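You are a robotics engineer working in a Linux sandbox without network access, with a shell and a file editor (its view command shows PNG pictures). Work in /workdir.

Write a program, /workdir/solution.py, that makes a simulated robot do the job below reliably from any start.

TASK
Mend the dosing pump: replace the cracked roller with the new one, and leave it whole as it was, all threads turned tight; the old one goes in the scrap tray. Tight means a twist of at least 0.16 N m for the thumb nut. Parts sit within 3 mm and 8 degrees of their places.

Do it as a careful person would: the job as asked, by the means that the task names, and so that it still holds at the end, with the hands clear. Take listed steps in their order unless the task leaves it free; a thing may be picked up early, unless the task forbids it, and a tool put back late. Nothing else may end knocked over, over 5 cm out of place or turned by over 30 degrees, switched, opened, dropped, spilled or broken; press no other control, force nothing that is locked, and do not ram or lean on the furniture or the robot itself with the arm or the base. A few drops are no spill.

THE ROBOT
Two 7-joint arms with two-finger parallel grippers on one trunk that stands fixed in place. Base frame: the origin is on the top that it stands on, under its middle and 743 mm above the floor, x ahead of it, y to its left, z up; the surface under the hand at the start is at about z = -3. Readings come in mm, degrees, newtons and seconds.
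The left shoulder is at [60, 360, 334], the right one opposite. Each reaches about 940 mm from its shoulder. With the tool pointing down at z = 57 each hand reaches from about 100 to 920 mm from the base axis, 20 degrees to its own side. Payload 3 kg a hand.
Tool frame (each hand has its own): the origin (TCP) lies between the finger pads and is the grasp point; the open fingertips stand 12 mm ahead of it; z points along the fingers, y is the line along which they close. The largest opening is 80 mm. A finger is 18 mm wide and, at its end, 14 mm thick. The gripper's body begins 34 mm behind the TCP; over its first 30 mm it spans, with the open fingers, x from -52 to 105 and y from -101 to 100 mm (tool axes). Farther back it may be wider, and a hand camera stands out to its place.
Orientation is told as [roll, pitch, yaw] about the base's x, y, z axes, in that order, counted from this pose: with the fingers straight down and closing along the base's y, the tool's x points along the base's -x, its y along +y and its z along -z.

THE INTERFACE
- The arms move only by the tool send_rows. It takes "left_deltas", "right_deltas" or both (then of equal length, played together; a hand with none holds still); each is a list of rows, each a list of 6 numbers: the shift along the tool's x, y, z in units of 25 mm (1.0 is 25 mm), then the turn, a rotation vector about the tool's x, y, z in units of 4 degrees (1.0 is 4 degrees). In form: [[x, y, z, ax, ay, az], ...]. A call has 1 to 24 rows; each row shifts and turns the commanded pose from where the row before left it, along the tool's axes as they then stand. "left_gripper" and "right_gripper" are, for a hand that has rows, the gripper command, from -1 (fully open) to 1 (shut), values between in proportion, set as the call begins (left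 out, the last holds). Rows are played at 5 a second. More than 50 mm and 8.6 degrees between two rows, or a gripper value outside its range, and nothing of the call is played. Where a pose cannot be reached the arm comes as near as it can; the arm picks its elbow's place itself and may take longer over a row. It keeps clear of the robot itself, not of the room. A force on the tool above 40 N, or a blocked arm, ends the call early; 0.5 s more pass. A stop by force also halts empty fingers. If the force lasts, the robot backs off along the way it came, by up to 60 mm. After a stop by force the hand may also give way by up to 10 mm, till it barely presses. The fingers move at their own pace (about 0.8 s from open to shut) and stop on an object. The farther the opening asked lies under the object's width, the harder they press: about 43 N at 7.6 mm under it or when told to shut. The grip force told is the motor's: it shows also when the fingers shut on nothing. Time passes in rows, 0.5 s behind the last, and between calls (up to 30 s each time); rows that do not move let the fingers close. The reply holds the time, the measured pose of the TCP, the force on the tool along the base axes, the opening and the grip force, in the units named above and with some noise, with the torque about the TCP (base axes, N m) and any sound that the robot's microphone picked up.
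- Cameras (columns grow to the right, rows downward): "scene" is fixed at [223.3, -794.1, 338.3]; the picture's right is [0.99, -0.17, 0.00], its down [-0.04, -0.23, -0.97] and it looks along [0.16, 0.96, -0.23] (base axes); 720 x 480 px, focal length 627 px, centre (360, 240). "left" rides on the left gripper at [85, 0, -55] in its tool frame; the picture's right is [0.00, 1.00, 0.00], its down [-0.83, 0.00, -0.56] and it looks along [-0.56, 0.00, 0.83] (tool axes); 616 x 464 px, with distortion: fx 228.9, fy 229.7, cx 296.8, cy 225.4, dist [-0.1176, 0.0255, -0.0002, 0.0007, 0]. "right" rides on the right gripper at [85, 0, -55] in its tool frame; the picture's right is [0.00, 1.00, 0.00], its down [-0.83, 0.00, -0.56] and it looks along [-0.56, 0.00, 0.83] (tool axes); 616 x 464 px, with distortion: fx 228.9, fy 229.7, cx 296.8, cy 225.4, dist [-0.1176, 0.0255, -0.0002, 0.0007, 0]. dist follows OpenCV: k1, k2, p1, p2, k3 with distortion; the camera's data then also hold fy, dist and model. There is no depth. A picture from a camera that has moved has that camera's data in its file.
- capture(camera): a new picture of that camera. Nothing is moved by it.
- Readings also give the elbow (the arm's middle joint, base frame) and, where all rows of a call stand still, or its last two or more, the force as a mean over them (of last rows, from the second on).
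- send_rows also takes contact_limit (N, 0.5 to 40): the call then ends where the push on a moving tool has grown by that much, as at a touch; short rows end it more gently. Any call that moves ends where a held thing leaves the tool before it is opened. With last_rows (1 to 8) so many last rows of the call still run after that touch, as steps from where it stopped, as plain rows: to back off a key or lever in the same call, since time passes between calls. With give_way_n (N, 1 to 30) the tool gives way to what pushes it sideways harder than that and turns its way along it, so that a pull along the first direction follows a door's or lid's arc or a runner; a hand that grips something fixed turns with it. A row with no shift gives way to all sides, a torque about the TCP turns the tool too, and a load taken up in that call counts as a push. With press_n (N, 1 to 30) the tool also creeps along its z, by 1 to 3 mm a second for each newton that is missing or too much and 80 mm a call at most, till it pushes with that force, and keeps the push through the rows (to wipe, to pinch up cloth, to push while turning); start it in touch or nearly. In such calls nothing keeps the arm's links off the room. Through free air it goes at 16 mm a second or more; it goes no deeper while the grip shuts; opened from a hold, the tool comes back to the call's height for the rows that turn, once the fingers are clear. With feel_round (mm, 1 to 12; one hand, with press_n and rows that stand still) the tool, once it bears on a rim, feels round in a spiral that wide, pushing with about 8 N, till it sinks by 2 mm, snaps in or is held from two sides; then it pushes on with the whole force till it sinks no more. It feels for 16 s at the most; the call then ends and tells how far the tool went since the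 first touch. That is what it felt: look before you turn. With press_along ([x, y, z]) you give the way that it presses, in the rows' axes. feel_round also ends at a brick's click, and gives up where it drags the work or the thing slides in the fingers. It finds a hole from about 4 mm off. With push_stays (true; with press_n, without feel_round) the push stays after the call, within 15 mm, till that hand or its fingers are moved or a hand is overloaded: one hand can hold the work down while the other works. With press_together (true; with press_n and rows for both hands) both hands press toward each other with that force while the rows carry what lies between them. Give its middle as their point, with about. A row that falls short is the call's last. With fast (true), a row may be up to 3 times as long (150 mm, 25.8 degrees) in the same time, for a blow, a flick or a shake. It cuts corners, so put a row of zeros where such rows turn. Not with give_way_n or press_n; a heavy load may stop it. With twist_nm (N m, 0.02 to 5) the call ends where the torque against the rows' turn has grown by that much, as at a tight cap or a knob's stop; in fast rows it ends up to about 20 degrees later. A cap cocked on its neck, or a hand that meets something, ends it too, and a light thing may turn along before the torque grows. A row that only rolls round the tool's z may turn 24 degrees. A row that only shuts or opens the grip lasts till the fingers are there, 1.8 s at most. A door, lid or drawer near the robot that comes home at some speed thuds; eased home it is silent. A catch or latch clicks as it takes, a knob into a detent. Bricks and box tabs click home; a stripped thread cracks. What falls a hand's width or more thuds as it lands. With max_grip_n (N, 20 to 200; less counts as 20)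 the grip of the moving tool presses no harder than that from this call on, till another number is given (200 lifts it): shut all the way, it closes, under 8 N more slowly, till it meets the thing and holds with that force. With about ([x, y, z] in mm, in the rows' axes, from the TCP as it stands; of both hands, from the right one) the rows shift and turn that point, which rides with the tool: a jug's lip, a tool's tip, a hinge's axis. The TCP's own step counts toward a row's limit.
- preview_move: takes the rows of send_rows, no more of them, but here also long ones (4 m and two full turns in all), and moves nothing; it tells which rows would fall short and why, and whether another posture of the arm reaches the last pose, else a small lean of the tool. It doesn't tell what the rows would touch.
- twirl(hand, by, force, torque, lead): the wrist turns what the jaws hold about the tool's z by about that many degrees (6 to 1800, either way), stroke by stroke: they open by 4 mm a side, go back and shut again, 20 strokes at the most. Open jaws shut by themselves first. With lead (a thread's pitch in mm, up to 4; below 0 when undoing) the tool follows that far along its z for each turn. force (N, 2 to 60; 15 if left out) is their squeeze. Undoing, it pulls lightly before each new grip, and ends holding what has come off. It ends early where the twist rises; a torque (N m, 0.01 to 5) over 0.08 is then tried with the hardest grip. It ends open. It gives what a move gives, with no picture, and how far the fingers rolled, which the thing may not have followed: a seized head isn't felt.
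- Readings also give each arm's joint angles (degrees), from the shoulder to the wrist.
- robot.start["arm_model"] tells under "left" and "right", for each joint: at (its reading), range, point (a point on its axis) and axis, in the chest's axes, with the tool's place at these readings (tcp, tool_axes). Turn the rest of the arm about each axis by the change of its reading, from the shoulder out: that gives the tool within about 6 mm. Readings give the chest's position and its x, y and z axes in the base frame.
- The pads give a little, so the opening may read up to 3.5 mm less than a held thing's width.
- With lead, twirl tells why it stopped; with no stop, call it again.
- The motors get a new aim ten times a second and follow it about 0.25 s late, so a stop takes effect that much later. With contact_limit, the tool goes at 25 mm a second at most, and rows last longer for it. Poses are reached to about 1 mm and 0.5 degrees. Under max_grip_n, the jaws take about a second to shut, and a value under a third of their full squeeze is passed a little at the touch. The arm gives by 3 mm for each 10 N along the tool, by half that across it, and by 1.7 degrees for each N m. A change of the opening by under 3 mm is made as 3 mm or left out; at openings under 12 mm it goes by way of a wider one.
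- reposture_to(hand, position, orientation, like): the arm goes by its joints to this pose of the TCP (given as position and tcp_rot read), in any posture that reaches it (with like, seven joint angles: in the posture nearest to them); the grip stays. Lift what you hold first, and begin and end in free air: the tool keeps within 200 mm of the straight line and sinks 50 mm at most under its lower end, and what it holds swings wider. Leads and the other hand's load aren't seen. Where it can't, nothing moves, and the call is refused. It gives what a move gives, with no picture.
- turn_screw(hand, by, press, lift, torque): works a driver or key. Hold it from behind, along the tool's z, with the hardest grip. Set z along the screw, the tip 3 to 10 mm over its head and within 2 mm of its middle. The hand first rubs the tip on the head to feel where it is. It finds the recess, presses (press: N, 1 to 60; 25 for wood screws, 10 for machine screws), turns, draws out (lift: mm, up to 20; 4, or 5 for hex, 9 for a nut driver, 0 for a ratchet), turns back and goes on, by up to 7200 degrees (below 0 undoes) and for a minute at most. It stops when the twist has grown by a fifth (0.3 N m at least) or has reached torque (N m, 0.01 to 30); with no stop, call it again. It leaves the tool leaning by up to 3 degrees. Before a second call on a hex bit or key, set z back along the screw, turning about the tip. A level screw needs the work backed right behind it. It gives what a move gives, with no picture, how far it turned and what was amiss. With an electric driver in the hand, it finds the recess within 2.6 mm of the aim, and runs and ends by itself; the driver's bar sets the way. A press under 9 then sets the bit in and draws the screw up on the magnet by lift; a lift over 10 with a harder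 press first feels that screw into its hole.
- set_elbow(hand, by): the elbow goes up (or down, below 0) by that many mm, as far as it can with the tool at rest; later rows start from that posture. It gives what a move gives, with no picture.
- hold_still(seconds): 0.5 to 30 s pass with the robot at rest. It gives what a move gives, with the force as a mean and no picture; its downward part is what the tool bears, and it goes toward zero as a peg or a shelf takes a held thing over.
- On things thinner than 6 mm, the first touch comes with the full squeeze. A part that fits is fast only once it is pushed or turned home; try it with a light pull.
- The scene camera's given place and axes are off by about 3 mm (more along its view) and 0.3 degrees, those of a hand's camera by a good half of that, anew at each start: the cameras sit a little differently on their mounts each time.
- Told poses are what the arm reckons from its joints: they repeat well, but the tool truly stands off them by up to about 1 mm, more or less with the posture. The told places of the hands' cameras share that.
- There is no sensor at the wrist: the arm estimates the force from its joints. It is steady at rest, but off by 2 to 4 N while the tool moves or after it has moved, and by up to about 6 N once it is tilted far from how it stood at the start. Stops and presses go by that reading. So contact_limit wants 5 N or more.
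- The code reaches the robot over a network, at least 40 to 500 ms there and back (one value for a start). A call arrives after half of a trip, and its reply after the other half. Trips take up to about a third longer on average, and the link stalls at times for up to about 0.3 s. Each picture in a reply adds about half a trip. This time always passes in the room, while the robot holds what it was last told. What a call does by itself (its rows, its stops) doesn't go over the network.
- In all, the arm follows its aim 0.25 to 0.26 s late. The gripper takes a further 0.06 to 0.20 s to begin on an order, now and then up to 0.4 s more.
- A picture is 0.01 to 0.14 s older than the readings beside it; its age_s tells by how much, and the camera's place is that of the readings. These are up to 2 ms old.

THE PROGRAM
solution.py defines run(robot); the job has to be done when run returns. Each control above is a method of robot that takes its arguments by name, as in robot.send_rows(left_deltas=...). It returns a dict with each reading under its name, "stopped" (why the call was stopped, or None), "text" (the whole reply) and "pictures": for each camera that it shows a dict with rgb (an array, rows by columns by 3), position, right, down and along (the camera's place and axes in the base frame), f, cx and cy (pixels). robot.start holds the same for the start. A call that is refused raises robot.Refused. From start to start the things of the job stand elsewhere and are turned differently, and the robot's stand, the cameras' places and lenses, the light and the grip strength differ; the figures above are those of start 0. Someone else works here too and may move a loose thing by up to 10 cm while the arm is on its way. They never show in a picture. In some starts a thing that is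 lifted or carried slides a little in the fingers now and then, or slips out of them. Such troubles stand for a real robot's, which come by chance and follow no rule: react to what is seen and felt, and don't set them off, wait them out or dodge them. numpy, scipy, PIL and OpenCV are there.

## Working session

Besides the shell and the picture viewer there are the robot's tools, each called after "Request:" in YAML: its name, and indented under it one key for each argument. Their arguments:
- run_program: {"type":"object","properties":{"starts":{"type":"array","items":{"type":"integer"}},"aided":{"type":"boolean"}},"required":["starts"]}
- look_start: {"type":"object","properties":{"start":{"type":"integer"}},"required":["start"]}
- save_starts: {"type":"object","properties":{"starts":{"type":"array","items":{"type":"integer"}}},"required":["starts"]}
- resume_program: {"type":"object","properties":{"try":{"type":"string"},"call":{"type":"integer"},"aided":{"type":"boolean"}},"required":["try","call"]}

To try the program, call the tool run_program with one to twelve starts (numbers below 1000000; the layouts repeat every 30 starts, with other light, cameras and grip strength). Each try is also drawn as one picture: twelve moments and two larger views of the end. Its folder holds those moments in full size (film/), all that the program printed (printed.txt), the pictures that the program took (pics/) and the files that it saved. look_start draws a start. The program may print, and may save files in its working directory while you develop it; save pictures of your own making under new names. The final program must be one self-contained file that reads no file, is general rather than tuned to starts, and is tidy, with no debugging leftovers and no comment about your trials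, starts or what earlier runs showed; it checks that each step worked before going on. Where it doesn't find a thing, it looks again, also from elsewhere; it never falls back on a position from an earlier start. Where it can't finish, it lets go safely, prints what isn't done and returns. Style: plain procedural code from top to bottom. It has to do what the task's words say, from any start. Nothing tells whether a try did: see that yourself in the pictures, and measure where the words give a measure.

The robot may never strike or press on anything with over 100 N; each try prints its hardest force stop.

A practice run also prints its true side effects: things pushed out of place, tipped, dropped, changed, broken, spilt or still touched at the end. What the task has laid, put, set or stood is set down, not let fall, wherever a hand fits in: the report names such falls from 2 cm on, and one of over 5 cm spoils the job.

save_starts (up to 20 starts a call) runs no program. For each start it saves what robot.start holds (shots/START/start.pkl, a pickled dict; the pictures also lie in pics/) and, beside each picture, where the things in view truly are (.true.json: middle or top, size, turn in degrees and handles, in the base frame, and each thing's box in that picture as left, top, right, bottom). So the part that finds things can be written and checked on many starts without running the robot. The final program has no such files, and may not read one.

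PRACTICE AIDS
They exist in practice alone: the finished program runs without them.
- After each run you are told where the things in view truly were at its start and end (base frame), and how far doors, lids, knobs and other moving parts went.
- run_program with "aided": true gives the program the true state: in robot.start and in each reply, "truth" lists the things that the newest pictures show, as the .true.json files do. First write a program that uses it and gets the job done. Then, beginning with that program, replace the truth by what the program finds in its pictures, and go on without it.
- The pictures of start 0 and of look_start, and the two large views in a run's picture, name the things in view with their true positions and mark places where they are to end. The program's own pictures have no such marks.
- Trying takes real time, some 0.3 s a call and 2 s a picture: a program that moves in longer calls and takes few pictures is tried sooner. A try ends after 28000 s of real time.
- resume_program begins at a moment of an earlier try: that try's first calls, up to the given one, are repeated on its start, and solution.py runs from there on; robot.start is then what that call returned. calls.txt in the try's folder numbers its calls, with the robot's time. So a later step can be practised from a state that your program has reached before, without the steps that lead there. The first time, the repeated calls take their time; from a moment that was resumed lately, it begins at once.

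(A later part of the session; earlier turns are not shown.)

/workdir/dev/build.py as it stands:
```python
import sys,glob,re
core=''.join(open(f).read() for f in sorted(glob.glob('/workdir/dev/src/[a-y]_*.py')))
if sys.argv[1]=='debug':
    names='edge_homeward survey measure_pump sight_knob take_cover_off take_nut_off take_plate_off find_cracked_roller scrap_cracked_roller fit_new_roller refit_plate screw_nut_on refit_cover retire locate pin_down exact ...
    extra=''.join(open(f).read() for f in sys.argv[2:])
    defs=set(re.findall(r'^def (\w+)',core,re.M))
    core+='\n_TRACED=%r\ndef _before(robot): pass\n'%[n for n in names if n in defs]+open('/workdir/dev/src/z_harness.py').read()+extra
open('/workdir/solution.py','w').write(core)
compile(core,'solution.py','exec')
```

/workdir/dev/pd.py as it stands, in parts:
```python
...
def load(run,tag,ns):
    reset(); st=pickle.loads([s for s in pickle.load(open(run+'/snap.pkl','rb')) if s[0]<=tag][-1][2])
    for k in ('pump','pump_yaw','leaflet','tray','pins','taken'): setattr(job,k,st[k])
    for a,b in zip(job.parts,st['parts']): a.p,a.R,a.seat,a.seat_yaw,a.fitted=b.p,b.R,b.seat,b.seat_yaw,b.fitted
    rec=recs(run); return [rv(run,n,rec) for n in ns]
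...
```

```bash
cd /workdir/dev && grep -E "twirl|nut_rise [0-9]|limit|gripper|TROUBLE|HOLD" runs/051_start229/log.txt | cut -c1-250
```

```text
. 9 103s L send_ 1 {'gripper': -0.05} [448.3, 14.7, 164.7] [0.1, -0.4, 0.2]  F [-0.0, 2.0, -0.0] w 42.7   
. 16 112s L send_ 7 {'limit': 7.0} [363.2, 14.3, 95.9] [0.1, -0.4, 0.2]  F [-1.0, 1.0, -1.0] w 42.7   
. 19 177s L twirl 0 {'by': -1500.0, 'force': 30.0, 'torque': 1.0, 'lead': -1.25} [363.1, 13.9, 97.5] [-0.5, 0.4, 50.5]  F [-0.0, 0.0, 0.0] w 45.4  ['fingers rolled: -770.0', 'strokes: 5'] 
< nut_rise 2.92 
. 24 257s L twirl 0 {'by': -1500.0, 'force': 30.0, 'torque': 1.0, 'lead': -1.25} [363.6, 14.5, 100.6] [0.4, 0.4, 50.6]  F [-0.0, -0.0, -1.0] w 44.7  ['fingers rolled: -910.0', 'strokes: 6'] 
< nut_rise 6.43 
. 27 260s L send_ 1 {'gripper': 1.0} [363.5, 14.2, 101.5] [0.0, 0.2, 40.1]  F [-0.0, 1.0, -0.0] w 29.1   
. 28 262s L send_ 8 {'limit': 10.0} [363.5, 14.2, 101.5] [0.0, 0.2, 40.2]  F [-1.0, 1.0, -1.0] w 29.1  ["stopped in row 5 (left hand): the force on the tool changed by as much as was asked; the commanded pose now lies on the row's line, as far along 
. 29 263s L send_ 1 {'gripper': -0.05} [363.5, 14.2, 101.5] [0.0, 0.2, 40.1]  F [-0.0, 1.0, -1.0] w 42.1   
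  . 31 327s L twirl 0 {'by': -1500.0, 'force': 30.0, 'torque': 1.0, 'lead': -1.25} [364.1, 14.9, 104.6] [0.4, 0.2, 49.3]  F [-0.0, 0.0, -0.0] w 45.2  ['fingers rolled: -730.0', 'strokes: 5'] 
  < nut_rise 8.45 
  . 37 365s L twirl 0 {'by': -1500.0, 'force': 30.0, 'torque': 1.0, 'lead': -1.25} [363.4, 14.2, 109.9] [-0.5, 0.2, 50.5]  F [-1.0, 0.0, -1.0] w 29.3  ['fingers rolled: -370.0', 'strokes: 3', 'stopped: it has come off its thread and is still held'] 
  . 38 367s L send_ 3 {'limit': 6.0} [363.5, 14.6, 105.2] [0.0, 0.4, 50.4]  F [0.0, -0.0, 0.0] w 29.0  ["stopped in row 3 (left hand): the force on the tool changed by as much as was asked; the commanded pose now lies on the row's line, as far along 
  . 39 368s L send_ 1 {'gripper': -0.05} [363.4, 14.7, 105.1] [0.0, 0.4, 50.4]  F [-0.0, -1.0, -0.0] w 42.0   
  < nut_rise 8.29 
  . 42 371s L send_ 1 {'gripper': 1.0} [363.4, 14.2, 103.7] [0.2, 0.0, 40.2]  F [-0.0, 1.0, 1.0] w 28.6   
  . 43 374s L send_ 8 {'limit': 10.0} [363.7, 13.9, 111.8] [0.2, 0.0, 40.2]  F [-1.0, 0.0, -1.0] w 28.6   
  . 45 376s L send_ 6  [363.4, 14.2, 123.8] [0.2, 0.0, 40.2]  F [-1.0, -0.0, -1.0] w 28.6   HOLD thumb nut err [0.4, 0.1, -0.7] tilt 0
  . 46 378s L send_ 5  [364.0, 13.8, 144.2] [0.2, 0.0, 40.2]  F [-0.0, 0.0, -1.0] w 28.6   HOLD thumb nut err [0.5, -0.6, -0.3] tilt 0
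      . 47 381s L send_ 6  [233.7, 25.6, 144.0] [0.0, -0.3, 0.2]  F [0.0, 0.0, -1.0] w 28.6   HOLD thumb nut err [-0.3, -0.6, -0.5] tilt 0
      . 48 383s L send_ 6  [234.3, 25.9, 21.6] [0.2, -0.2, -0.2]  F [1.0, 0.0, -0.0] w 28.6   HOLD thumb nut err [0.3, 0.1, 0.1] tilt 0
      . 49 386s L send_ 13 {'limit': 6.0} [234.2, 25.6, 5.9] [0.2, -0.2, -0.2]  F [-1.0, -0.0, -0.0] w 28.6  ["stopped in row 11 (left hand): the force on the tool changed by as much as was asked; the commanded pose now lies on the row's line, as far
      . 50 387s L send_ 1 {'gripper': -0.06} [234.2, 25.6, 5.8] [0.2, -0.2, -0.2]  F [-1.0, -0.0, -1.0] w 42.6   
```

```bash
cd /workdir/dev && cp -r src src_bak8 && python build.py final && cp ../solution.py final_v2.py && wc -l ../solution.py && awk 'length>120{print FILENAME": "FNR": "length}' ../solution.py; (python -m pyflakes ../solution.py 2>&1 | head); python - <<'EOF'
import re,ast
s=open('/workdir/solution.py').read()
t=ast.parse(s)
names=[n.name for n in t.body if isinstance(n,(ast.FunctionDef,ast.ClassDef))]
for n in t.body:
    if isinstance(n,ast.Assign):
        for x in ast.walk(n.targets[0]):
            if isinstance(x,ast.Name): names.append(x.id)
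    if isinstance(n,(ast.Import,ast.ImportFrom)):
        names+= [a.asname or a.name for a in n.names]
print('unused:',[n for n in names if len(re.findall(r'\b%s\b'%n,s))<2])
print([l for l in s.split('\n') if re.search(r'truth|open\(|pickle|print\(|imwrite|TODO|start \d|trial',l)])
EOF
```

```text
1700 ../solution.py
python3.13: No module named pyflakes
unused: ['run']
['            print(f"Trying again: {trouble}.")', '    print("Not done: " + ", ".join(task for task, _ in steps) + "." if steps else "The pump is mended.")']
```

Request:
run_program:
  starts: [230,231,232,233,234,235,236,237,238,239]
  aided: false

```text
start 230: the program ran to its end; ended at 776 s after 349 calls; force stops 0; side effects: none; picture: runs/052_start230/film.png
truly, at the start (base frame, mm): new roller middle [325.0, 277.0, 4.0], turned 46.0 degrees; pump roller middle [321.0, 126.0, 54.0], turned -89.0 degrees; pump roller middle [320.0, 157.0, 54.0], turned -89.0 degrees; rotor plate middle [307.0, 141.0, 72.0], turned -89.0 degrees; thumb nut middle [311.0, 141.0, 84.0], turned -89.0 degrees; pump cover middle [311.0, 141.0, 78.0], turned -89.0 degrees; cracked roller middle [294.0, 141.0, 54.0], turned -89.0 degrees; scrap top [316.0, -139.0, -3.0], turned -92.0 degrees; leaflet middle [591.0, 88.0, 137.0], turned -77.0 degrees
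truly, at the end (base frame, mm): new roller middle [294.0, 141.0, 54.0], turned 16.0 degrees; pump roller middle [320.0, 126.0, 54.0], turned -89.0 degrees; pump roller middle [320.0, 157.0, 54.0], turned -89.0 degrees; rotor plate middle [307.0, 141.0, 72.0], turned -89.0 degrees; thumb nut middle [311.0, 141.0, 84.0], turned -96.0 degrees; pump cover middle [311.0, 141.0, 78.0], turned -89.0 degrees; cracked roller middle [316.0, -138.0, 8.0], turned -89.0 degrees; scrap top [316.0, -139.0, -3.0], turned -92.0 degrees; leaflet middle [591.0, 88.0, 137.0], turned -77.0 degrees; scrap tray middle [316.0, -139.0, 7.0], turned -92.0 degrees
The pump is mended.

start 231: the program ran to its end; ended at 988 s after 411 calls; force stops 0; side effects: none; picture: runs/052_start231/film.png
truly, at the start (base frame, mm): new roller middle [357.0, 271.0, 4.0], turned 7.0 degrees; pump roller middle [345.0, 8.0, 56.0], turned -84.0 degrees; rotor plate middle [332.0, -9.0, 75.0], turned -84.0 degrees; thumb nut middle [337.0, -9.0, 88.0], turned -84.0 degrees; pump cover middle [337.0, -9.0, 81.0], turned -84.0 degrees; cracked roller middle [319.0, -11.0, 56.0], turned -84.0 degrees; leaflet middle [616.0, 0.0, 136.0], turned -94.0 degrees
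truly, at the end (base frame, mm): new roller middle [319.0, -11.0, 56.0], turned 15.0 degrees; pump roller middle [348.0, -24.0, 56.0], turned -84.0 degrees; pump roller middle [345.0, 8.0, 56.0], turned -84.0 degrees; rotor plate middle [333.0, -9.0, 75.0], turned -85.0 degrees; thumb nut middle [337.0, -9.0, 88.0], turned 130.0 degrees; pump cover middle [337.0, -9.0, 81.0], turned -82.0 degrees; cracked roller middle [363.0, -288.0, 8.0], turned -109.0 degrees; scrap top [364.0, -288.0, -3.0], turned -87.0 degrees; leaflet middle [616.0, 0.0, 136.0], turned -94.0 degrees; scrap tray middle [364.0, -288.0, 6.0], turned -87.0 degrees
Trying again: the cover has slipped out of the fingers.
The pump is mended.

start 232: the program ran to its end; ended at 762 s after 366 calls; force stops 0; side effects: none; picture: runs/052_start232/film.png
truly, at the start (base frame, mm): new roller middle [194.0, 64.0, 7.0], turned 141.0 degrees; pump roller middle [365.0, 121.0, 58.0], turned -89.0 degrees; pump roller middle [364.0, 152.0, 58.0], turned -89.0 degrees; rotor plate middle [351.0, 136.0, 76.0], turned -89.0 degrees; thumb nut middle [356.0, 136.0, 89.0], turned -89.0 degrees; pump cover middle [356.0, 136.0, 82.0], turned -89.0 degrees; cracked roller middle [338.0, 136.0, 58.0], turned -89.0 degrees; scrap top [358.0, -144.0, 0.0], turned -92.0 degrees; leaflet middle [622.0, 40.0, 134.0], turned -96.0 degrees; scrap tray middle [358.0, -144.0, 9.0], turned -92.0 degrees
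truly, at the end (base frame, mm): new roller middle [338.0, 136.0, 58.0], turned 101.0 degrees; pump roller middle [365.0, 121.0, 58.0], turned -89.0 degrees; pump roller middle [364.0, 152.0, 58.0], turned -89.0 degrees; rotor plate middle [351.0, 136.0, 76.0], turned -89.0 degrees; thumb nut middle [356.0, 136.0, 89.0], turned -178.0 degrees; pump cover middle [356.0, 136.0, 82.0], turned -90.0 degrees; cracked roller middle [358.0, -144.0, 11.0], turned -91.0 degrees; scrap top [358.0, -144.0, 0.0], turned -92.0 degrees; leaflet middle [622.0, 40.0, 134.0], turned -96.0 degrees; scrap tray middle [358.0, -144.0, 9.0], turned -92.0 degrees
The pump is mended.

start 233: the program ran to its end; ended at 1111 s after 507 calls; force stops 0; side effects: none; picture: runs/052_start233/film.png
truly, at the start (base frame, mm): new roller middle [236.0, 189.0, 4.0], turned -114.0 degrees; pump roller middle [366.0, 36.0, 56.0], turned -89.0 degrees; pump roller middle [366.0, 67.0, 56.0], turned -89.0 degrees; rotor plate middle [352.0, 51.0, 74.0], turned -89.0 degrees; thumb nut middle [357.0, 51.0, 87.0], turned -89.0 degrees; pump cover middle [357.0, 51.0, 80.0], turned -89.0 degrees; cracked roller middle [339.0, 51.0, 56.0], turned -89.0 degrees; scrap top [363.0, -229.0, -2.0], turned -92.0 degrees; leaflet middle [646.0, 179.0, 123.0], turned -82.0 degrees; scrap tray middle [363.0, -229.0, 7.0], turned -92.0 degrees
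truly, at the end (base frame, mm): new roller middle [339.0, 51.0, 56.0], turned 21.0 degrees; pump roller middle [366.0, 36.0, 56.0], turned -89.0 degrees; pump roller middle [366.0, 67.0, 56.0], turned -89.0 degrees; rotor plate middle [352.0, 51.0, 74.0], turned -89.0 degrees; thumb nut middle [357.0, 51.0, 87.0], turned 64.0 degrees; pump cover middle [357.0, 51.0, 80.0], turned -93.0 degrees; cracked roller middle [362.0, -228.0, 8.0], turned 72.0 degrees; scrap top [363.0, -229.0, -2.0], turned -92.0 degrees; leaflet middle [646.0, 179.0, 123.0], turned -82.0 degrees; scrap tray middle [363.0, -229.0, 7.0], turned -92.0 degrees
Trying again: the cracked roller has slipped out of the fingers.
Trying again: the thumb nut has slipped out of the fingers.
Trying again: the cover has slipped out of the fingers.
The pump is mended.

start 234: the program ran to its end; ended at 853 s after 439 calls; force stops 1, the hardest at 40 N; side effects: none; picture: runs/052_start234/film.png
truly, at the start (base frame, mm): new roller middle [430.0, 99.0, 10.0], turned -147.0 degrees; pump roller middle [336.0, 66.0, 61.0], turned -88.0 degrees; pump roller middle [335.0, 97.0, 61.0], turned -88.0 degrees; rotor plate middle [322.0, 81.0, 79.0], turned -88.0 degrees; thumb nut middle [327.0, 82.0, 92.0], turned -88.0 degrees; pump cover middle [327.0, 82.0, 85.0], turned -88.0 degrees; cracked roller middle [309.0, 81.0, 61.0], turned -88.0 degrees; scrap top [336.0, -198.0, 3.0], turned -91.0 degrees; leaflet middle [599.0, -22.0, 138.0], turned -80.0 degrees
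truly, at the end (base frame, mm): new roller middle [309.0, 81.0, 61.0], turned -131.0 degrees; pump roller middle [336.0, 66.0, 61.0], turned -88.0 degrees; pump roller middle [335.0, 98.0, 61.0], turned -88.0 degrees; rotor plate middle [329.0, 78.0, 79.0], turned 32.0 degrees; thumb nut middle [327.0, 82.0, 92.0], turned 138.0 degrees; pump cover middle [327.0, 82.0, 85.0], turned -88.0 degrees; cracked roller middle [336.0, -197.0, 14.0], turned -90.0 degrees; scrap top [336.0, -198.0, 3.0], turned -91.0 degrees; leaflet middle [599.0, -22.0, 138.0], turned -80.0 degrees; scrap tray middle [336.0, -198.0, 13.0], turned -91.0 degrees
Trying again: the rotor plate has slipped out of the fingers.
The pump is mended.

start 235: the program ran to its end; ended at 848 s after 372 calls; force stops 0; side effects: none; picture: runs/052_start235/film.png
truly, at the start (base frame, mm): new roller middle [400.0, 166.0, 6.0], turned 176.0 degrees; pump roller middle [314.0, 81.0, 58.0], turned -92.0 degrees; pump roller middle [315.0, 112.0, 58.0], turned -92.0 degrees; rotor plate middle [301.0, 97.0, 76.0], turned -92.0 degrees; thumb nut middle [305.0, 97.0, 89.0], turned -92.0 degrees; pump cover middle [305.0, 97.0, 82.0], turned -92.0 degrees; cracked roller middle [287.0, 97.0, 58.0], turned -92.0 degrees; scrap top [296.0, -183.0, -1.0], turned -95.0 degrees; leaflet middle [553.0, 25.0, 133.0], turned -99.0 degrees; scrap tray middle [296.0, -183.0, 9.0], turned -95.0 degrees
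truly, at the end (base frame, mm): new roller middle [287.0, 98.0, 58.0], turned 162.0 degrees; pump roller middle [314.0, 81.0, 58.0], turned -92.0 degrees; pump roller middle [315.0, 112.0, 58.0], turned -92.0 degrees; rotor plate middle [301.0, 97.0, 76.0], turned -92.0 degrees; thumb nut middle [305.0, 97.0, 89.0], turned 128.0 degrees; pump cover middle [305.0, 97.0, 82.0], turned -95.0 degrees; cracked roller middle [290.0, -182.0, 10.0], turned -92.0 degrees; scrap top [296.0, -183.0, -1.0], turned -95.0 degrees; leaflet middle [553.0, 25.0, 133.0], turned -99.0 degrees; scrap tray middle [296.0, -183.0, 9.0], turned -95.0 degrees
The pump is mended.

start 236: the program ran to its end; ended at 1041 s after 406 calls; force stops 1, the hardest at 49 N; side effects: none; picture: runs/052_start236/film.png
truly, at the start (base frame, mm): new roller middle [332.0, 253.0, 4.0], turned -26.0 degrees; pump roller middle [308.0, 58.0, 56.0], turned -92.0 degrees; pump roller middle [310.0, 90.0, 56.0], turned -92.0 degrees; rotor plate middle [295.0, 75.0, 74.0], turned -92.0 degrees; thumb nut middle [300.0, 75.0, 88.0], turned -92.0 degrees; pump cover middle [300.0, 75.0, 81.0], turned -92.0 degrees; cracked roller middle [281.0, 76.0, 56.0], turned -92.0 degrees; scrap top [287.0, -205.0, -3.0], turned -95.0 degrees; leaflet middle [502.0, 71.0, 134.0], turned -86.0 degrees
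truly, at the end (base frame, mm): new roller middle [282.0, 75.0, 56.0], turned 124.0 degrees; pump roller middle [309.0, 59.0, 56.0], turned -93.0 degrees; pump roller middle [310.0, 90.0, 56.0], turned -93.0 degrees; rotor plate middle [296.0, 75.0, 74.0], turned -92.0 degrees; thumb nut middle [300.0, 75.0, 88.0], turned -111.0 degrees; pump cover middle [300.0, 75.0, 81.0], turned -92.0 degrees; cracked roller middle [287.0, -206.0, 7.0], turned -91.0 degrees; scrap top [287.0, -205.0, -3.0], turned -95.0 degrees; leaflet middle [502.0, 71.0, 134.0], turned -86.0 degrees; scrap tray middle [287.0, -205.0, 6.0], turned -95.0 degrees
The pump is mended.

start 237: the program ran to its end; ended at 780 s after 379 calls; force stops 0; side effects: none; picture: runs/052_start237/film.png
truly, at the start (base frame, mm): new roller middle [388.0, 2.0, 3.0], turned -114.0 degrees; pump roller middle [322.0, 95.0, 55.0], turned -89.0 degrees; pump roller middle [322.0, 127.0, 55.0], turned -89.0 degrees; rotor plate middle [308.0, 111.0, 73.0], turned -89.0 degrees; thumb nut middle [313.0, 111.0, 86.0], turned -89.0 degrees; pump cover middle [313.0, 111.0, 79.0], turned -89.0 degrees; cracked roller middle [295.0, 111.0, 55.0], turned -89.0 degrees; scrap top [317.0, -169.0, -4.0], turned -92.0 degrees; leaflet middle [565.0, 94.0, 123.0], turned -94.0 degrees; scrap tray middle [317.0, -169.0, 6.0], turned -92.0 degrees
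truly, at the end (base frame, mm): new roller middle [295.0, 111.0, 55.0], turned -108.0 degrees; pump roller middle [322.0, 96.0, 55.0], turned -89.0 degrees; pump roller middle [322.0, 127.0, 55.0], turned -89.0 degrees; rotor plate middle [309.0, 111.0, 73.0], turned -89.0 degrees; thumb nut middle [313.0, 111.0, 86.0], turned 23.0 degrees; pump cover middle [313.0, 111.0, 79.0], turned -89.0 degrees; cracked roller middle [317.0, -168.0, 7.0], turned -92.0 degrees; scrap top [317.0, -169.0, -4.0], turned -92.0 degrees; leaflet middle [565.0, 94.0, 123.0], turned -94.0 degrees; scrap tray middle [317.0, -169.0, 6.0], turned -92.0 degrees
The pump is mended.

start 238: the program ran to its end; ended at 983 s after 477 calls; force stops 0; side effects: none; picture: runs/052_start238/film.png
truly, at the start (base frame, mm): new roller middle [297.0, 103.0, 9.0], turned 63.0 degrees; pump roller middle [270.0, -63.0, 63.0], turned -97.0 degrees; rotor plate middle [257.0, -45.0, 82.0], turned -97.0 degrees; thumb nut middle [262.0, -46.0, 95.0], turned -97.0 degrees; pump cover middle [262.0, -46.0, 88.0], turned -97.0 degrees; cracked roller middle [243.0, -44.0, 63.0], turned -97.0 degrees; scrap top [228.0, -324.0, 2.0], turned -100.0 degrees; leaflet middle [492.0, -176.0, 132.0], turned -83.0 degrees; scrap tray middle [228.0, -324.0, 12.0], turned -100.0 degrees
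truly, at the end (base frame, mm): new roller middle [243.0, -44.0, 63.0], turned 87.0 degrees; pump roller middle [270.0, -63.0, 63.0], turned -97.0 degrees; pump roller middle [274.0, -31.0, 63.0], turned -97.0 degrees; rotor plate middle [258.0, -45.0, 82.0], turned -97.0 degrees; thumb nut middle [262.0, -46.0, 95.0], turned 121.0 degrees; pump cover middle [262.0, -46.0, 88.0], turned -97.0 degrees; cracked roller middle [225.0, -321.0, 13.0], turned -119.0 degrees; scrap top [229.0, -324.0, 2.0], turned -100.0 degrees; leaflet middle [492.0, -176.0, 132.0], turned -83.0 degrees; scrap tray middle [229.0, -324.0, 12.0], turned -100.0 degrees
Trying again: the rotor plate doesn't go onto its seat.
The pump is mended.

start 239: the program ran to its end; ended at 897 s after 393 calls; force stops 0; side effects: none; picture: runs/052_start239/film.png
truly, at the start (base frame, mm): new roller middle [335.0, -75.0, 6.0], turned 172.0 degrees; pump roller middle [282.0, 81.0, 59.0], turned -86.0 degrees; rotor plate middle [266.0, 96.0, 78.0], turned -86.0 degrees; thumb nut middle [271.0, 97.0, 91.0], turned -86.0 degrees; pump cover middle [271.0, 97.0, 84.0], turned -86.0 degrees; cracked roller middle [252.0, 95.0, 59.0], turned -86.0 degrees; scrap top [292.0, -183.0, -1.0], turned -89.0 degrees; leaflet middle [550.0, 179.0, 119.0], turned -65.0 degrees
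truly, at the end (base frame, mm): new roller middle [253.0, 95.0, 59.0], turned 176.0 degrees; pump roller middle [282.0, 81.0, 59.0], turned -86.0 degrees; pump roller middle [279.0, 113.0, 59.0], turned -86.0 degrees; rotor plate middle [267.0, 96.0, 78.0], turned -85.0 degrees; thumb nut middle [271.0, 97.0, 91.0], turned 56.0 degrees; pump cover middle [271.0, 97.0, 84.0], turned -85.0 degrees; cracked roller middle [292.0, -182.0, 10.0], turned -90.0 degrees; scrap top [292.0, -183.0, -1.0], turned -89.0 degrees; leaflet middle [550.0, 179.0, 119.0], turned -65.0 degrees; scrap tray middle [292.0, -183.0, 9.0], turned -89.0 degrees
The pump is mended.
```

View /workdir/runs/052_start236/film.png

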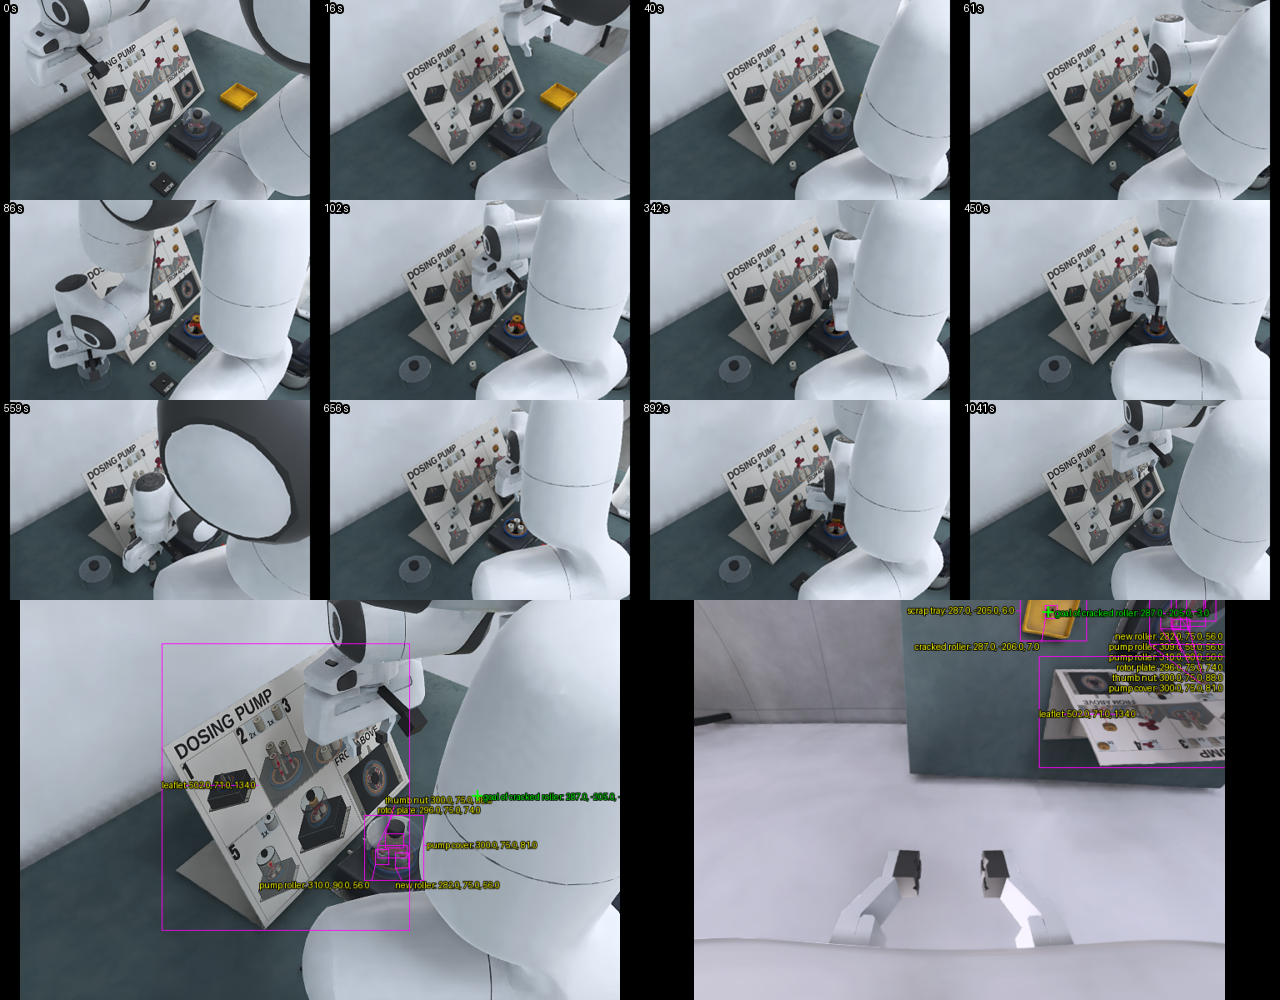

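View /workdir/runs/052_start234/film.png

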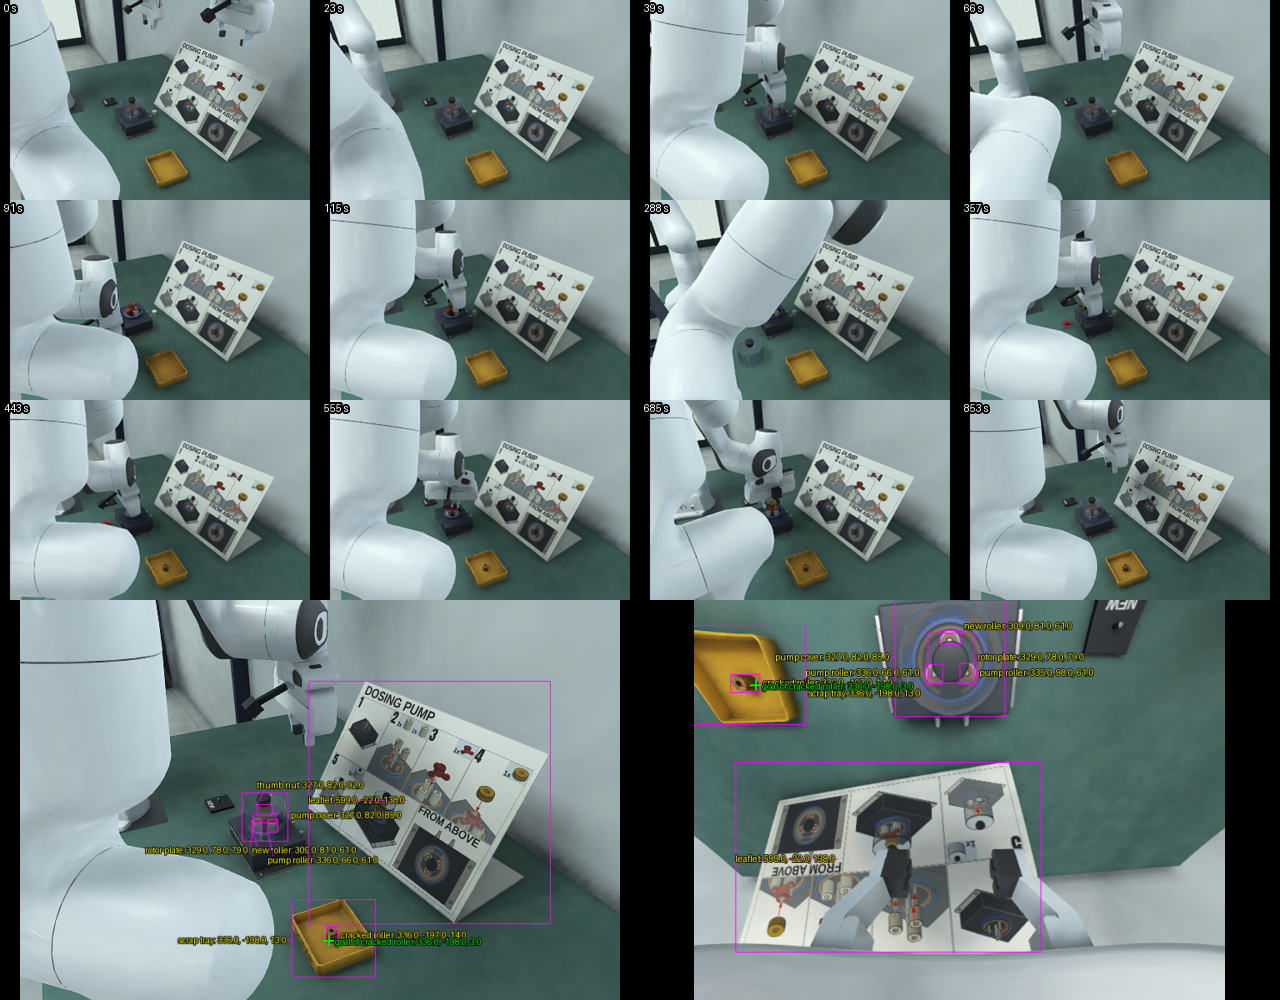

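```bash
cd /workdir/runs; ls 052_start236 052_start236/film; grep -v -E "send_rows$|capture$|preview_move$" 052_start236/calls.txt | head -50; echo; grep -v -E "send_rows$|capture$|preview_move$" 052_start234/calls.txt | head -40; echo; grep -v -E "send_rows$|capture$|preview_move$" 043_start216/calls.txt | head -40; grep -l -E "above 40|force on the tool (was|went|rose|exceed)" 04[4-8]*/log.txt | head
```

```text
052_start236:
calls.txt
film
film.png
pics
printed.txt
solution.py

052_start236/film:
00_0s.png
01_16s.png
02_40s.png
03_61s.png
04_86s.png
05_102s.png
06_342s.png
07_450s.png
08_559s.png
09_656s.png
10_892s.png
11_1041s.png
72 185.1 s twirl
77 264.8 s twirl
80 341.9 s twirl
83 405.9 s twirl
327 826.7 s twirl
331 892.4 s twirl
334 941.7 s twirl
342 950.1 s hold_still
396 1028.0 s reposture_to

45 69.2 s reposture_to
86 182.9 s twirl
89 249.1 s twirl
95 288.0 s twirl
259 488.4 s reposture_to
372 684.9 s twirl
378 752.9 s twirl
381 790.1 s twirl
390 797.3 s hold_still

46 73.9 s reposture_to
86 195.1 s twirl
90 260.0 s twirl
301 583.5 s twirl
304 656.0 s twirl
310 661.6 s hold_still
327 682.9 s reposture_to
```

```bash
cd /workdir/runs; python - <<'EOF'
import pickle,glob,re,collections
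c=collections.Counter()
for f in sorted(glob.glob('04[0-9]_*/rec.pkl')+glob.glob('03[5-9]_*/rec.pkl')):
    try: rec=pickle.load(open(f,'rb'))
    except Exception as e: continue
    n=0; last=''
    for name,r in rec:
        if name!='preview_move': n+=1
        t=r.get('text','')
        m=re.search(r'stops so far.*',t)
        s=m.group(0) if m else last
        if s!=last: print(f.split('/')[0],n,name,s[:80],'|',(r.get('stopped') or '')[:150])
        last=s
EOF
```

```text
035_start32 467 send_rows stops so far: 1, the hardest at 40 N | stopped in row 1 (left hand): the force on the tool passed its limit at 40 N (the readings are from after the stop); the commanded pose is now the mea
035_start56 397 twirl stops so far: 1, the hardest at 50 N | the force on the tool passed its limit at 50 N (the readings are from after the stop); the commanded pose is now the measured one
035_start59 410 send_rows stops so far: 1, the hardest at 53 N | stopped in row 5 (right hand): the force on the tool passed its limit at 53 N (the readings are from after the stop); the commanded pose is now the me
035_start59 411 send_rows stops so far: 2, the hardest at 53 N | stopped in row 2 (right hand): the force on the tool passed its limit at 53 N (the readings are from after the stop); the commanded pose is now the me
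035_start59 412 send_rows stops so far: 3, the hardest at 53 N | stopped in row 4 (right hand): the force on the tool passed its limit at 53 N (the readings are from after the stop); the commanded pose is now the me
035_start59 413 send_rows stops so far: 4, the hardest at 65 N | stopped in row 2 (right hand): the force on the tool passed its limit at 65 N (the readings are from after the stop); the commanded pose is now the me
035_start59 414 send_rows stops so far: 5, the hardest at 65 N | stopped in row 5 (right hand): the force on the tool passed its limit at 53 N (the readings are from after the stop); the commanded pose is now the me
035_start59 415 send_rows stops so far: 6, the hardest at 65 N | stopped in row 2 (right hand): the force on the tool passed its limit at 49 N (the readings are from after the stop); the commanded pose is now the me
035_start67 413 send_rows stops so far: 1, the hardest at 40 N | stopped in row 1 (left hand): the force on the tool passed its limit at 40 N (the readings are from after the stop); the commanded pose is now the mea
036_start101 136 send_rows stops so far: 1, the hardest at 40 N | stopped in row 10 (right hand): the force on the tool passed its limit at 40 N (the readings are from after the stop); the commanded pose is now the m
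038_start114 306 send_rows stops so far: 1, the hardest at 40 N | stopped in row 4 (right hand): the force on the tool passed its limit at 40 N (the readings are from after the stop); the commanded pose is now the me
040_start102 35 send_rows stops so far: 1, the hardest at 40 N | stopped in row 6 (right hand): the force on the tool passed its limit at 40 N (the readings are from after the stop); the commanded pose is now the me
```

```bash
cd /workdir/runs; for x in 035_start32:467 035_start56:397 035_start67:413 036_start101:136 038_start114:306 040_start102:35; do r=${x%:*}; n=${x#*:}; echo "== $x"; grep -v -E "\. pic|> refine|< refine" $r/log.txt | grep -B4 -A2 -E "^ *\. $n " | sed 's/^ *//; s/ (the readings.*//' | cut -c1-220; done; cat > /workdir/solution.py <<'EOF'
import re
def run(robot):
    print(robot.start["text"][-900:])
EOF
sed -n 325,406p 052_start236/calls.txt | awk '{printf "%s:%s:%s ", $1,$2,substr($4,1,4)}'
```

```text
== 035_start32:467
> still_there rotor plate 
< still_there True 
. 465 902s L send_ 12 {'limit': 7.0} [369.5, 440.6, 11.1] [0.2, -30.1, -84.9]  F [-1.0, -1.0, 3.0] w 57.1   
. 466 902s L send_ 1  [369.5, 440.6, 11.1] [0.2, -30.1, -84.9]  F [-1.0, -1.0, 3.0] w 57.1   
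. 467 904s L send_ 1 {'gripper': 1.0} [369.3, 440.6, 11.3] [0.1, -30.1, -84.8]  F [-1.0, -1.0, 4.0] w 42.6  ['stopped in row 1 (left hand): the force on the tool passed its limit at 40 N
> seen_in_hand 
< seen_in_hand -4.25 
== 035_start56:397
. 394 951s L send_ 1  [300.6, 74.7, 105.7] [0.4, -0.1, 0.1] q[-64.0, -0.0, 114.0] F [-1.0, -1.0, 0.0] w 28.4   
. 395 952s L send_ 1  [299.4, 74.6, 105.5] [-0.1, -0.2, 0.1] q[-64.0, -0.0, 114.0] F [-2.0, -1.0, -0.0] w 28.4   
< bring_over_seat None EST thumb nut [299.8, 74.6, 99.0] err [97.8, 76.6, 99.0] truetilt 0
. 396 954s L send_ 6 {'limit': 8.0} [299.4, 74.9, 103.2] [0.0, -0.2, 0.1] q[-64.0, -1.0, 114.0] F [-1.0, -1.0, 1.0] w 28.4  ["stopped in row 3 (left hand): the force on the tool changed by as much as was asked; the comma
. 397 960s L twirl 0 {'by': 1800.0, 'force': 15.0, 'torque': 0.25, 'lead': 1.25} [301.0, 75.1, 113.1] [0.6, 0.5, -170.4] q[-58.0, 5.0, 105.0] F [1.0, -2.0, 1.0] w 27.6  ['stopped: the force on the tool passed its limit a
> nut_rise 
< nut_rise 8.66 
== 035_start67:413
. 409 761s L send_ 1  [214.7, -211.0, 6.8] [0.0, 0.0, -138.5]  F [1.0, 2.0, 6.0] w 31.2   
. 410 762s L send_ 1  [214.7, -211.0, 6.8] [0.0, 0.0, -138.5]  F [0.0, 6.0, 11.0] w 31.2   
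. 411 763s L send_ 1  [215.6, -211.5, 6.7] [0.0, 0.0, -138.1]  F [1.0, 7.0, 18.0] w 31.2   
. 412 764s L send_ 1  [215.6, -211.5, 6.7] [0.0, 0.0, -138.1]  F [2.0, 6.0, 21.0] w 31.2   
. 413 765s L send_ 1 {'gripper': 1.0} [214.8, -211.6, 6.7] [0.0, 0.0, -138.1]  F [2.0, 6.0, 23.0] w 17.1  ['stopped in row 1 (left hand): the force on the tool passed its limit at 40 N
. 414 767s L send_ 6  [214.4, -211.5, 19.0] [0.0, 0.0, -138.2]  F [1.0, 1.0, -0.0] w 18.3   HOLD cracked roller err [-3.4, -0.6, 8.5] tilt 90
. 415 769s L send_ 8  [214.8, -211.3, 57.1] [0.0, 0.0, -138.2]  F [-0.0, 1.0, -1.0] w 18.3   HOLD cracked roller err [-3.9, -0.8, 46.6] tilt 90
== 036_start101:136
> set_down [[315.1, 242.2, 16.8],58.55,0.00] 
. 133 333s R send_ 1  [284.9, 95.6, 125.5] [0.0, 0.0, 59.0]  F [0.0, 0.0, 1.0] w 19.2   HOLD rotor plate err [0.0, 1.0, 0.0] tilt 0
. 134 336s R send_ 7  [314.9, 242.4, 124.4] [0.0, 0.1, 59.0]  F [-1.0, -0.0, -2.0] w 19.2   HOLD rotor plate err [0.2, -0.3, -0.1] tilt 0
. 135 337s R send_ 5  [315.6, 242.1, 32.4] [0.0, -0.1, 59.0]  F [-1.0, 1.0, -0.0] w 19.2   HOLD rotor plate err [0.3, 0.4, -0.1] tilt 0
. 136 340s R send_ 13 {'limit': 6.0} [315.3, 242.6, 16.3] [0.0, 0.0, 59.0]  F [-2.0, 0.0, 0.0] w 19.2  ['stopped in row 10 (right hand): the force on the tool passed its limit at 40 N
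. 137 341s R send_ 1 {'gripper': 0.17} [315.3, 242.5, 16.3] [0.0, 0.0, 59.0]  F [-2.0, -0.0, 0.0] w 33.2   
. 138 342s R send_ 3  [315.1, 242.3, 41.3] [0.0, 0.0, 58.5]  F [-0.0, 1.0, -1.0] w 33.2   
== 038_start114:306
. 303 619s R send_ 1  [327.4, 81.4, 112.9] [-0.2, 0.0, 0.0]  F [-2.0, -1.0, 2.0] w 26.9   HOLD thumb nut err [-0.5, 0.6, 1.1] tilt 0
. 304 620s R send_ 1  [327.4, 81.4, 113.0] [-0.2, 0.0, 0.0]  F [-2.0, -0.0, 2.0] w 26.9   HOLD thumb nut err [-0.5, -0.4, 1.2] tilt 0
. 305 621s R send_ 1  [327.3, 81.2, 112.8] [0.3, -0.2, 0.0]  F [-1.0, -0.0, 1.0] w 26.9   HOLD thumb nut err [-0.5, -0.2, 1.0] tilt 0
< bring_over_seat None EST thumb nut [327.5, 81.2, 106.0] err [-0.5, 0.2, 1.0] truetilt 0
. 306 622s R send_ 8 {'limit': 8.0} [326.6, 81.3, 108.4] [0.6, -0.1, 0.0]  F [1.0, -2.0, -0.0] w 26.9  ['stopped in row 4 (right hand): the force on the tool passed its limit at 40 N
. 307 683s R twirl 0 {'by': 1800.0, 'force': 15.0, 'torque': 0.25, 'lead': 1.25} [326.8, 81.6, 105.0] [-0.2, -0.1, -40.7]  F [3.0, -1.0, 1.0] w 42.1  ['fingers rolled: 940.0', 'strokes: 6'] 
> nut_rise 
== 040_start102:35
. 31 57s R send_ 1  [377.5, -16.9, 16.8] [-0.1, -0.2, -0.1]  F [0.0, -1.0, -0.0] w 54.0   
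. 32 58s R send_ 1  [377.4, -15.8, 16.9] [0.0, -0.2, -0.1]  F [1.0, -2.0, -0.0] w 54.0   
. 33 59s R send_ 1  [378.5, -15.7, 16.9] [-0.1, 0.3, -0.2]  F [0.0, -2.0, -0.0] w 54.0   
. 34 60s R send_ 1  [378.3, -15.9, 16.0] [-0.1, -0.2, 0.4]  F [-0.0, -1.0, -0.0] w 54.0   
. 35 62s R send_ 15 {'limit': 6.0} [378.0, -16.4, 7.9] [0.0, -0.2, 0.4]  F [-1.0, -0.0, -0.0] w 54.0  ['stopped in row 6 (right hand): the force on the tool passed its limit at 40 N
. 36 64s R send_ 11 {'limit': 8.0} [378.3, -15.6, 7.6] [0.0, -0.2, 0.4]  F [-1.0, -1.0, -0.0] w 54.0  ["stopped in row 3 (right hand): the force on the tool changed by as much as was asked; the commanded pose now lies on
. 37 65s R send_ 1  [378.5, -16.7, 17.6] [0.0, -0.2, 0.4]  F [0.0, -0.0, -1.0] w 54.0   
325:759.7:send 326:761.5:send 327:826.7:twir 328:827.0:capt 329:829.0:send 330:830.0:send 331:892.4:twir 332:892.7:capt 333:894.9:send 334:941.7:twir 335:942.0:capt 336:943.1:send 337:944.1:send 338:945.1:send 339:946.8:send 340:947.8:send 341:948.8:send 342:950.1:hold 343:951.3:send 344:952.5:send 345:955.3:send 346:955.5:capt 347:957.3:send 348:957.6:capt 349:959.0:send 350:959.2:capt 351:961.9:send 352:965.6:send 353:967.4:send 354:967.7:capt 355:969.8:send 356:971.4:send 357:971.7:capt 358:973.1:send 359:974.1:send 360:974.4:capt 361:977.3:send 362:978.6:prev 363:980.5:send 364:982.4:send 365:983.4:send 366:984.4:send 367:985.4:send 368:986.4:send 369:986.7:capt 370:990.1:send 371:991.1:send 372:992.0:send 373:993.1:send 374:994.0:send 375:995.2:send 376:995.5:capt 377:997.7:send 378:999.3:send 379:1002.4:send 380:1006.8:send 381:1008.8:send 382:1009.1:capt 383:1010.3:send 384:1011.2:send 385:1012.2:send 386:1013.3:send 387:1014.3:send 388:1015.2:send 389:1016.2:send 390:1017.2:send 391:1020.2:send 392:1021.4:send 393:1022.6:send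 394:1024.8:send 395:1026.0:send 396:1028.0:repo 397:1029.0:send 398:1030.6:send 399:1032.4:send 400:1032.7:capt 401:1034.5:send 402:1034.7:capt 403:1036.1:send 404:1036.4:capt 405:1039.5:send 406:1040.6:send 
```

Request:
resume_program:
  try: "052_start236"
  call: 326

```text
start 236: the program ran to its end; ended at 762 s after 0 calls; force stops 0; side effects: dp nut is still touched; picture: runs/053_start236/film.png
truly, at the start (base frame, mm): new roller middle [332.0, 253.0, 4.0], turned -26.0 degrees; pump roller middle [308.0, 58.0, 56.0], turned -92.0 degrees; pump roller middle [310.0, 90.0, 56.0], turned -92.0 degrees; rotor plate middle [295.0, 75.0, 74.0], turned -92.0 degrees; thumb nut middle [300.0, 75.0, 88.0], turned -92.0 degrees; pump cover middle [300.0, 75.0, 81.0], turned -92.0 degrees; cracked roller middle [281.0, 76.0, 56.0], turned -92.0 degrees; scrap top [287.0, -205.0, -3.0], turned -95.0 degrees; leaflet middle [502.0, 71.0, 134.0], turned -86.0 degrees
truly, at the end (base frame, mm): new roller middle [282.0, 75.0, 56.0], turned 124.0 degrees; pump roller middle [309.0, 59.0, 56.0], turned -93.0 degrees; pump roller middle [310.0, 90.0, 56.0], turned -93.0 degrees; rotor plate middle [296.0, 75.0, 74.0], turned -92.0 degrees; thumb nut middle [300.0, 75.0, 96.0], turned -104.0 degrees; pump cover middle [429.0, 391.0, 32.0], turned -122.0 degrees; cracked roller middle [287.0, -206.0, 7.0], turned -91.0 degrees; scrap top [287.0, -205.0, -3.0], turned -95.0 degrees; leaflet middle [502.0, 71.0, 134.0], turned -86.0 degrees; scrap tray middle [287.0, -205.0, 6.0], turned -95.0 degrees
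k: 761.5
left_position: [300.5, 74.5, 103.2]
left_tcp_rot: [0.3, 0.1, -0.1]
left_contact_force: [-0.2, -0.6, 2.9]
left_ft_torque: [0.14, -0.07, -0.05]
left_width: 27.6
left_gripper_force: 40.4
left_joint angles: [51.0, 0.7, -1.1, 160.9, -0.3, 18.7, 50.1]
left_elbow: [116.0, 294.0, 649.1]
right_position: [499.8, -450.0, 559.4]
right_tcp_rot: [0.0, -0.2, 0.0]
right_contact_force: [1.1, 0.3, -2.3]
right_ft_torque: [0.04, 0.17, 0.12]
right_width: 32.5
right_gripper_force: 0.1
right_joint angles: [24.8, -20.9, -28.3, 104.0, -9.7, 94.3, -2.7]
right_elbow: [36.2, -414.1, 655.0]
left joints allow a turn about the tool's z of: [250.0, -70.0]
chest position: [-0.0, 0.1, 334.1]
chest axes: [[1.0, 0.0, 0.0], [0.0, 1.0, 0.0], [0.0, 0.0, 1.0]]
stopped in row 4 (left hand): the force on the tool changed by as much as was asked; the commanded pose now lies on the row's line, as far along as the tool got
```

Request:
resume_program:
  try: "052_start236"
  call: 83

```text
start 236: the program ran to its end; ended at 406 s after 0 calls; force stops 0; side effects: none; picture: runs/054_start236/film.png
truly, at the start (base frame, mm): new roller middle [332.0, 253.0, 4.0], turned -26.0 degrees; pump roller middle [308.0, 58.0, 56.0], turned -92.0 degrees; pump roller middle [310.0, 90.0, 56.0], turned -92.0 degrees; rotor plate middle [295.0, 75.0, 74.0], turned -92.0 degrees; thumb nut middle [300.0, 75.0, 88.0], turned -92.0 degrees; pump cover middle [300.0, 75.0, 81.0], turned -92.0 degrees; cracked roller middle [281.0, 76.0, 56.0], turned -92.0 degrees; scrap top [287.0, -205.0, -3.0], turned -95.0 degrees; leaflet middle [502.0, 71.0, 134.0], turned -86.0 degrees
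truly, at the end (base frame, mm): new roller middle [332.0, 253.0, 4.0], turned -26.0 degrees; pump roller middle [308.0, 58.0, 56.0], turned -92.0 degrees; pump roller middle [310.0, 90.0, 56.0], turned -92.0 degrees; rotor plate middle [295.0, 75.0, 74.0], turned -92.0 degrees; thumb nut middle [300.0, 75.0, 96.0], turned -64.0 degrees; pump cover middle [429.0, 391.0, 32.0], turned -122.0 degrees; cracked roller middle [281.0, 76.0, 56.0], turned -92.0 degrees; scrap top [287.0, -205.0, -3.0], turned -95.0 degrees; leaflet middle [502.0, 71.0, 134.0], turned -86.0 degrees; scrap tray middle [287.0, -205.0, 6.0], turned -95.0 degrees
clock: 405.9
left_position: [299.6, 74.3, 106.0]
left_tcp_rot: [0.0, 0.0, 40.4]
left_contact_force: [-0.9, -0.2, 1.3]
left_mean force: [-0.94, -0.17, 1.23]
left_ft_torque: [0.01, -0.2, 0.01]
left_width: 43.8
left_gripper_force: 0.1
left_joint angles: [24.5, 0.0, 25.5, 161.2, 0.1, 18.8, 90.3]
left_elbow: [113.2, 297.0, 649.9]
right_position: [499.5, -449.6, 559.7]
right_tcp_rot: [0.0, 0.0, 0.0]
right_contact_force: [0.0, 1.5, -1.9]
right_mean force: [0.04, 1.46, -1.93]
right_ft_torque: [-0.1, -0.04, 0.05]
right_width: 80.1
right_gripper_force: 0.0
right_joint angles: [2.0, -18.1, -10.8, 104.1, -3.3, 93.7, -8.5]
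right_elbow: [40.1, -375.9, 660.1]
chest position: [-0.0, 0.1, 334.1]
chest axes: [[1.0, 0.0, 0.0], [0.0, 1.0, 0.0], [0.0, 0.0, 1.0]]
fingers rolled: -720.0
strokes: 5
```

```bash
cat > /workdir/solution.py <<'EOF'
def run(robot):
    print([l for l in robot.start["text"].split("\n") if not l.startswith(("right", "chest", "left_e", "left_ft", "left joints"))])
EOF
```

```text
(no output)
```

Request:
resume_program:
  try: "052_start236"
  call: 392

```text
start 236: the program ran to its end; ended at 1022 s after 0 calls; force stops 1, the hardest at 49 N; side effects: dp cover is still touched; picture: runs/055_start236/film.png
truly, at the start (base frame, mm): new roller middle [332.0, 253.0, 4.0], turned -26.0 degrees; pump roller middle [308.0, 58.0, 56.0], turned -92.0 degrees; pump roller middle [310.0, 90.0, 56.0], turned -92.0 degrees; rotor plate middle [295.0, 75.0, 74.0], turned -92.0 degrees; thumb nut middle [300.0, 75.0, 88.0], turned -92.0 degrees; pump cover middle [300.0, 75.0, 81.0], turned -92.0 degrees; cracked roller middle [281.0, 76.0, 56.0], turned -92.0 degrees; scrap top [287.0, -205.0, -3.0], turned -95.0 degrees; leaflet middle [502.0, 71.0, 134.0], turned -86.0 degrees
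truly, at the end (base frame, mm): new roller middle [282.0, 75.0, 56.0], turned 124.0 degrees; pump roller middle [309.0, 59.0, 56.0], turned -93.0 degrees; pump roller middle [310.0, 90.0, 56.0], turned -93.0 degrees; rotor plate middle [296.0, 75.0, 74.0], turned -92.0 degrees; thumb nut middle [300.0, 75.0, 88.0], turned -111.0 degrees; pump cover middle [300.0, 75.0, 81.0], turned -92.0 degrees; cracked roller middle [287.0, -206.0, 7.0], turned -91.0 degrees; scrap top [287.0, -205.0, -3.0], turned -95.0 degrees; leaflet middle [502.0, 71.0, 134.0], turned -86.0 degrees; scrap tray middle [287.0, -205.0, 6.0], turned -95.0 degrees
['clock: 1021.4', 'left_position: [299.8, 74.6, 114.6]', 'left_tcp_rot: [0.0, -0.2, 0.0]', 'left_contact_force: [-2.2, -0.3, 1.9]', 'left_mean force: [-2.64, -0.02, 11.25]', 'left_width: 28.0', 'left_gripper_force: 41.2', 'left_joint angles: [7.1, -2.5, 44.0, 161.3, 4.6, 20.4, 46.9]', 'heard: snap', 'stops so far: 1, the hardest at 49 N', 'stopped in row 2 (left hand): the force on the tool passed its limit at 49 N (the readings are from after the stop); the commanded pose is now the measured one']
```

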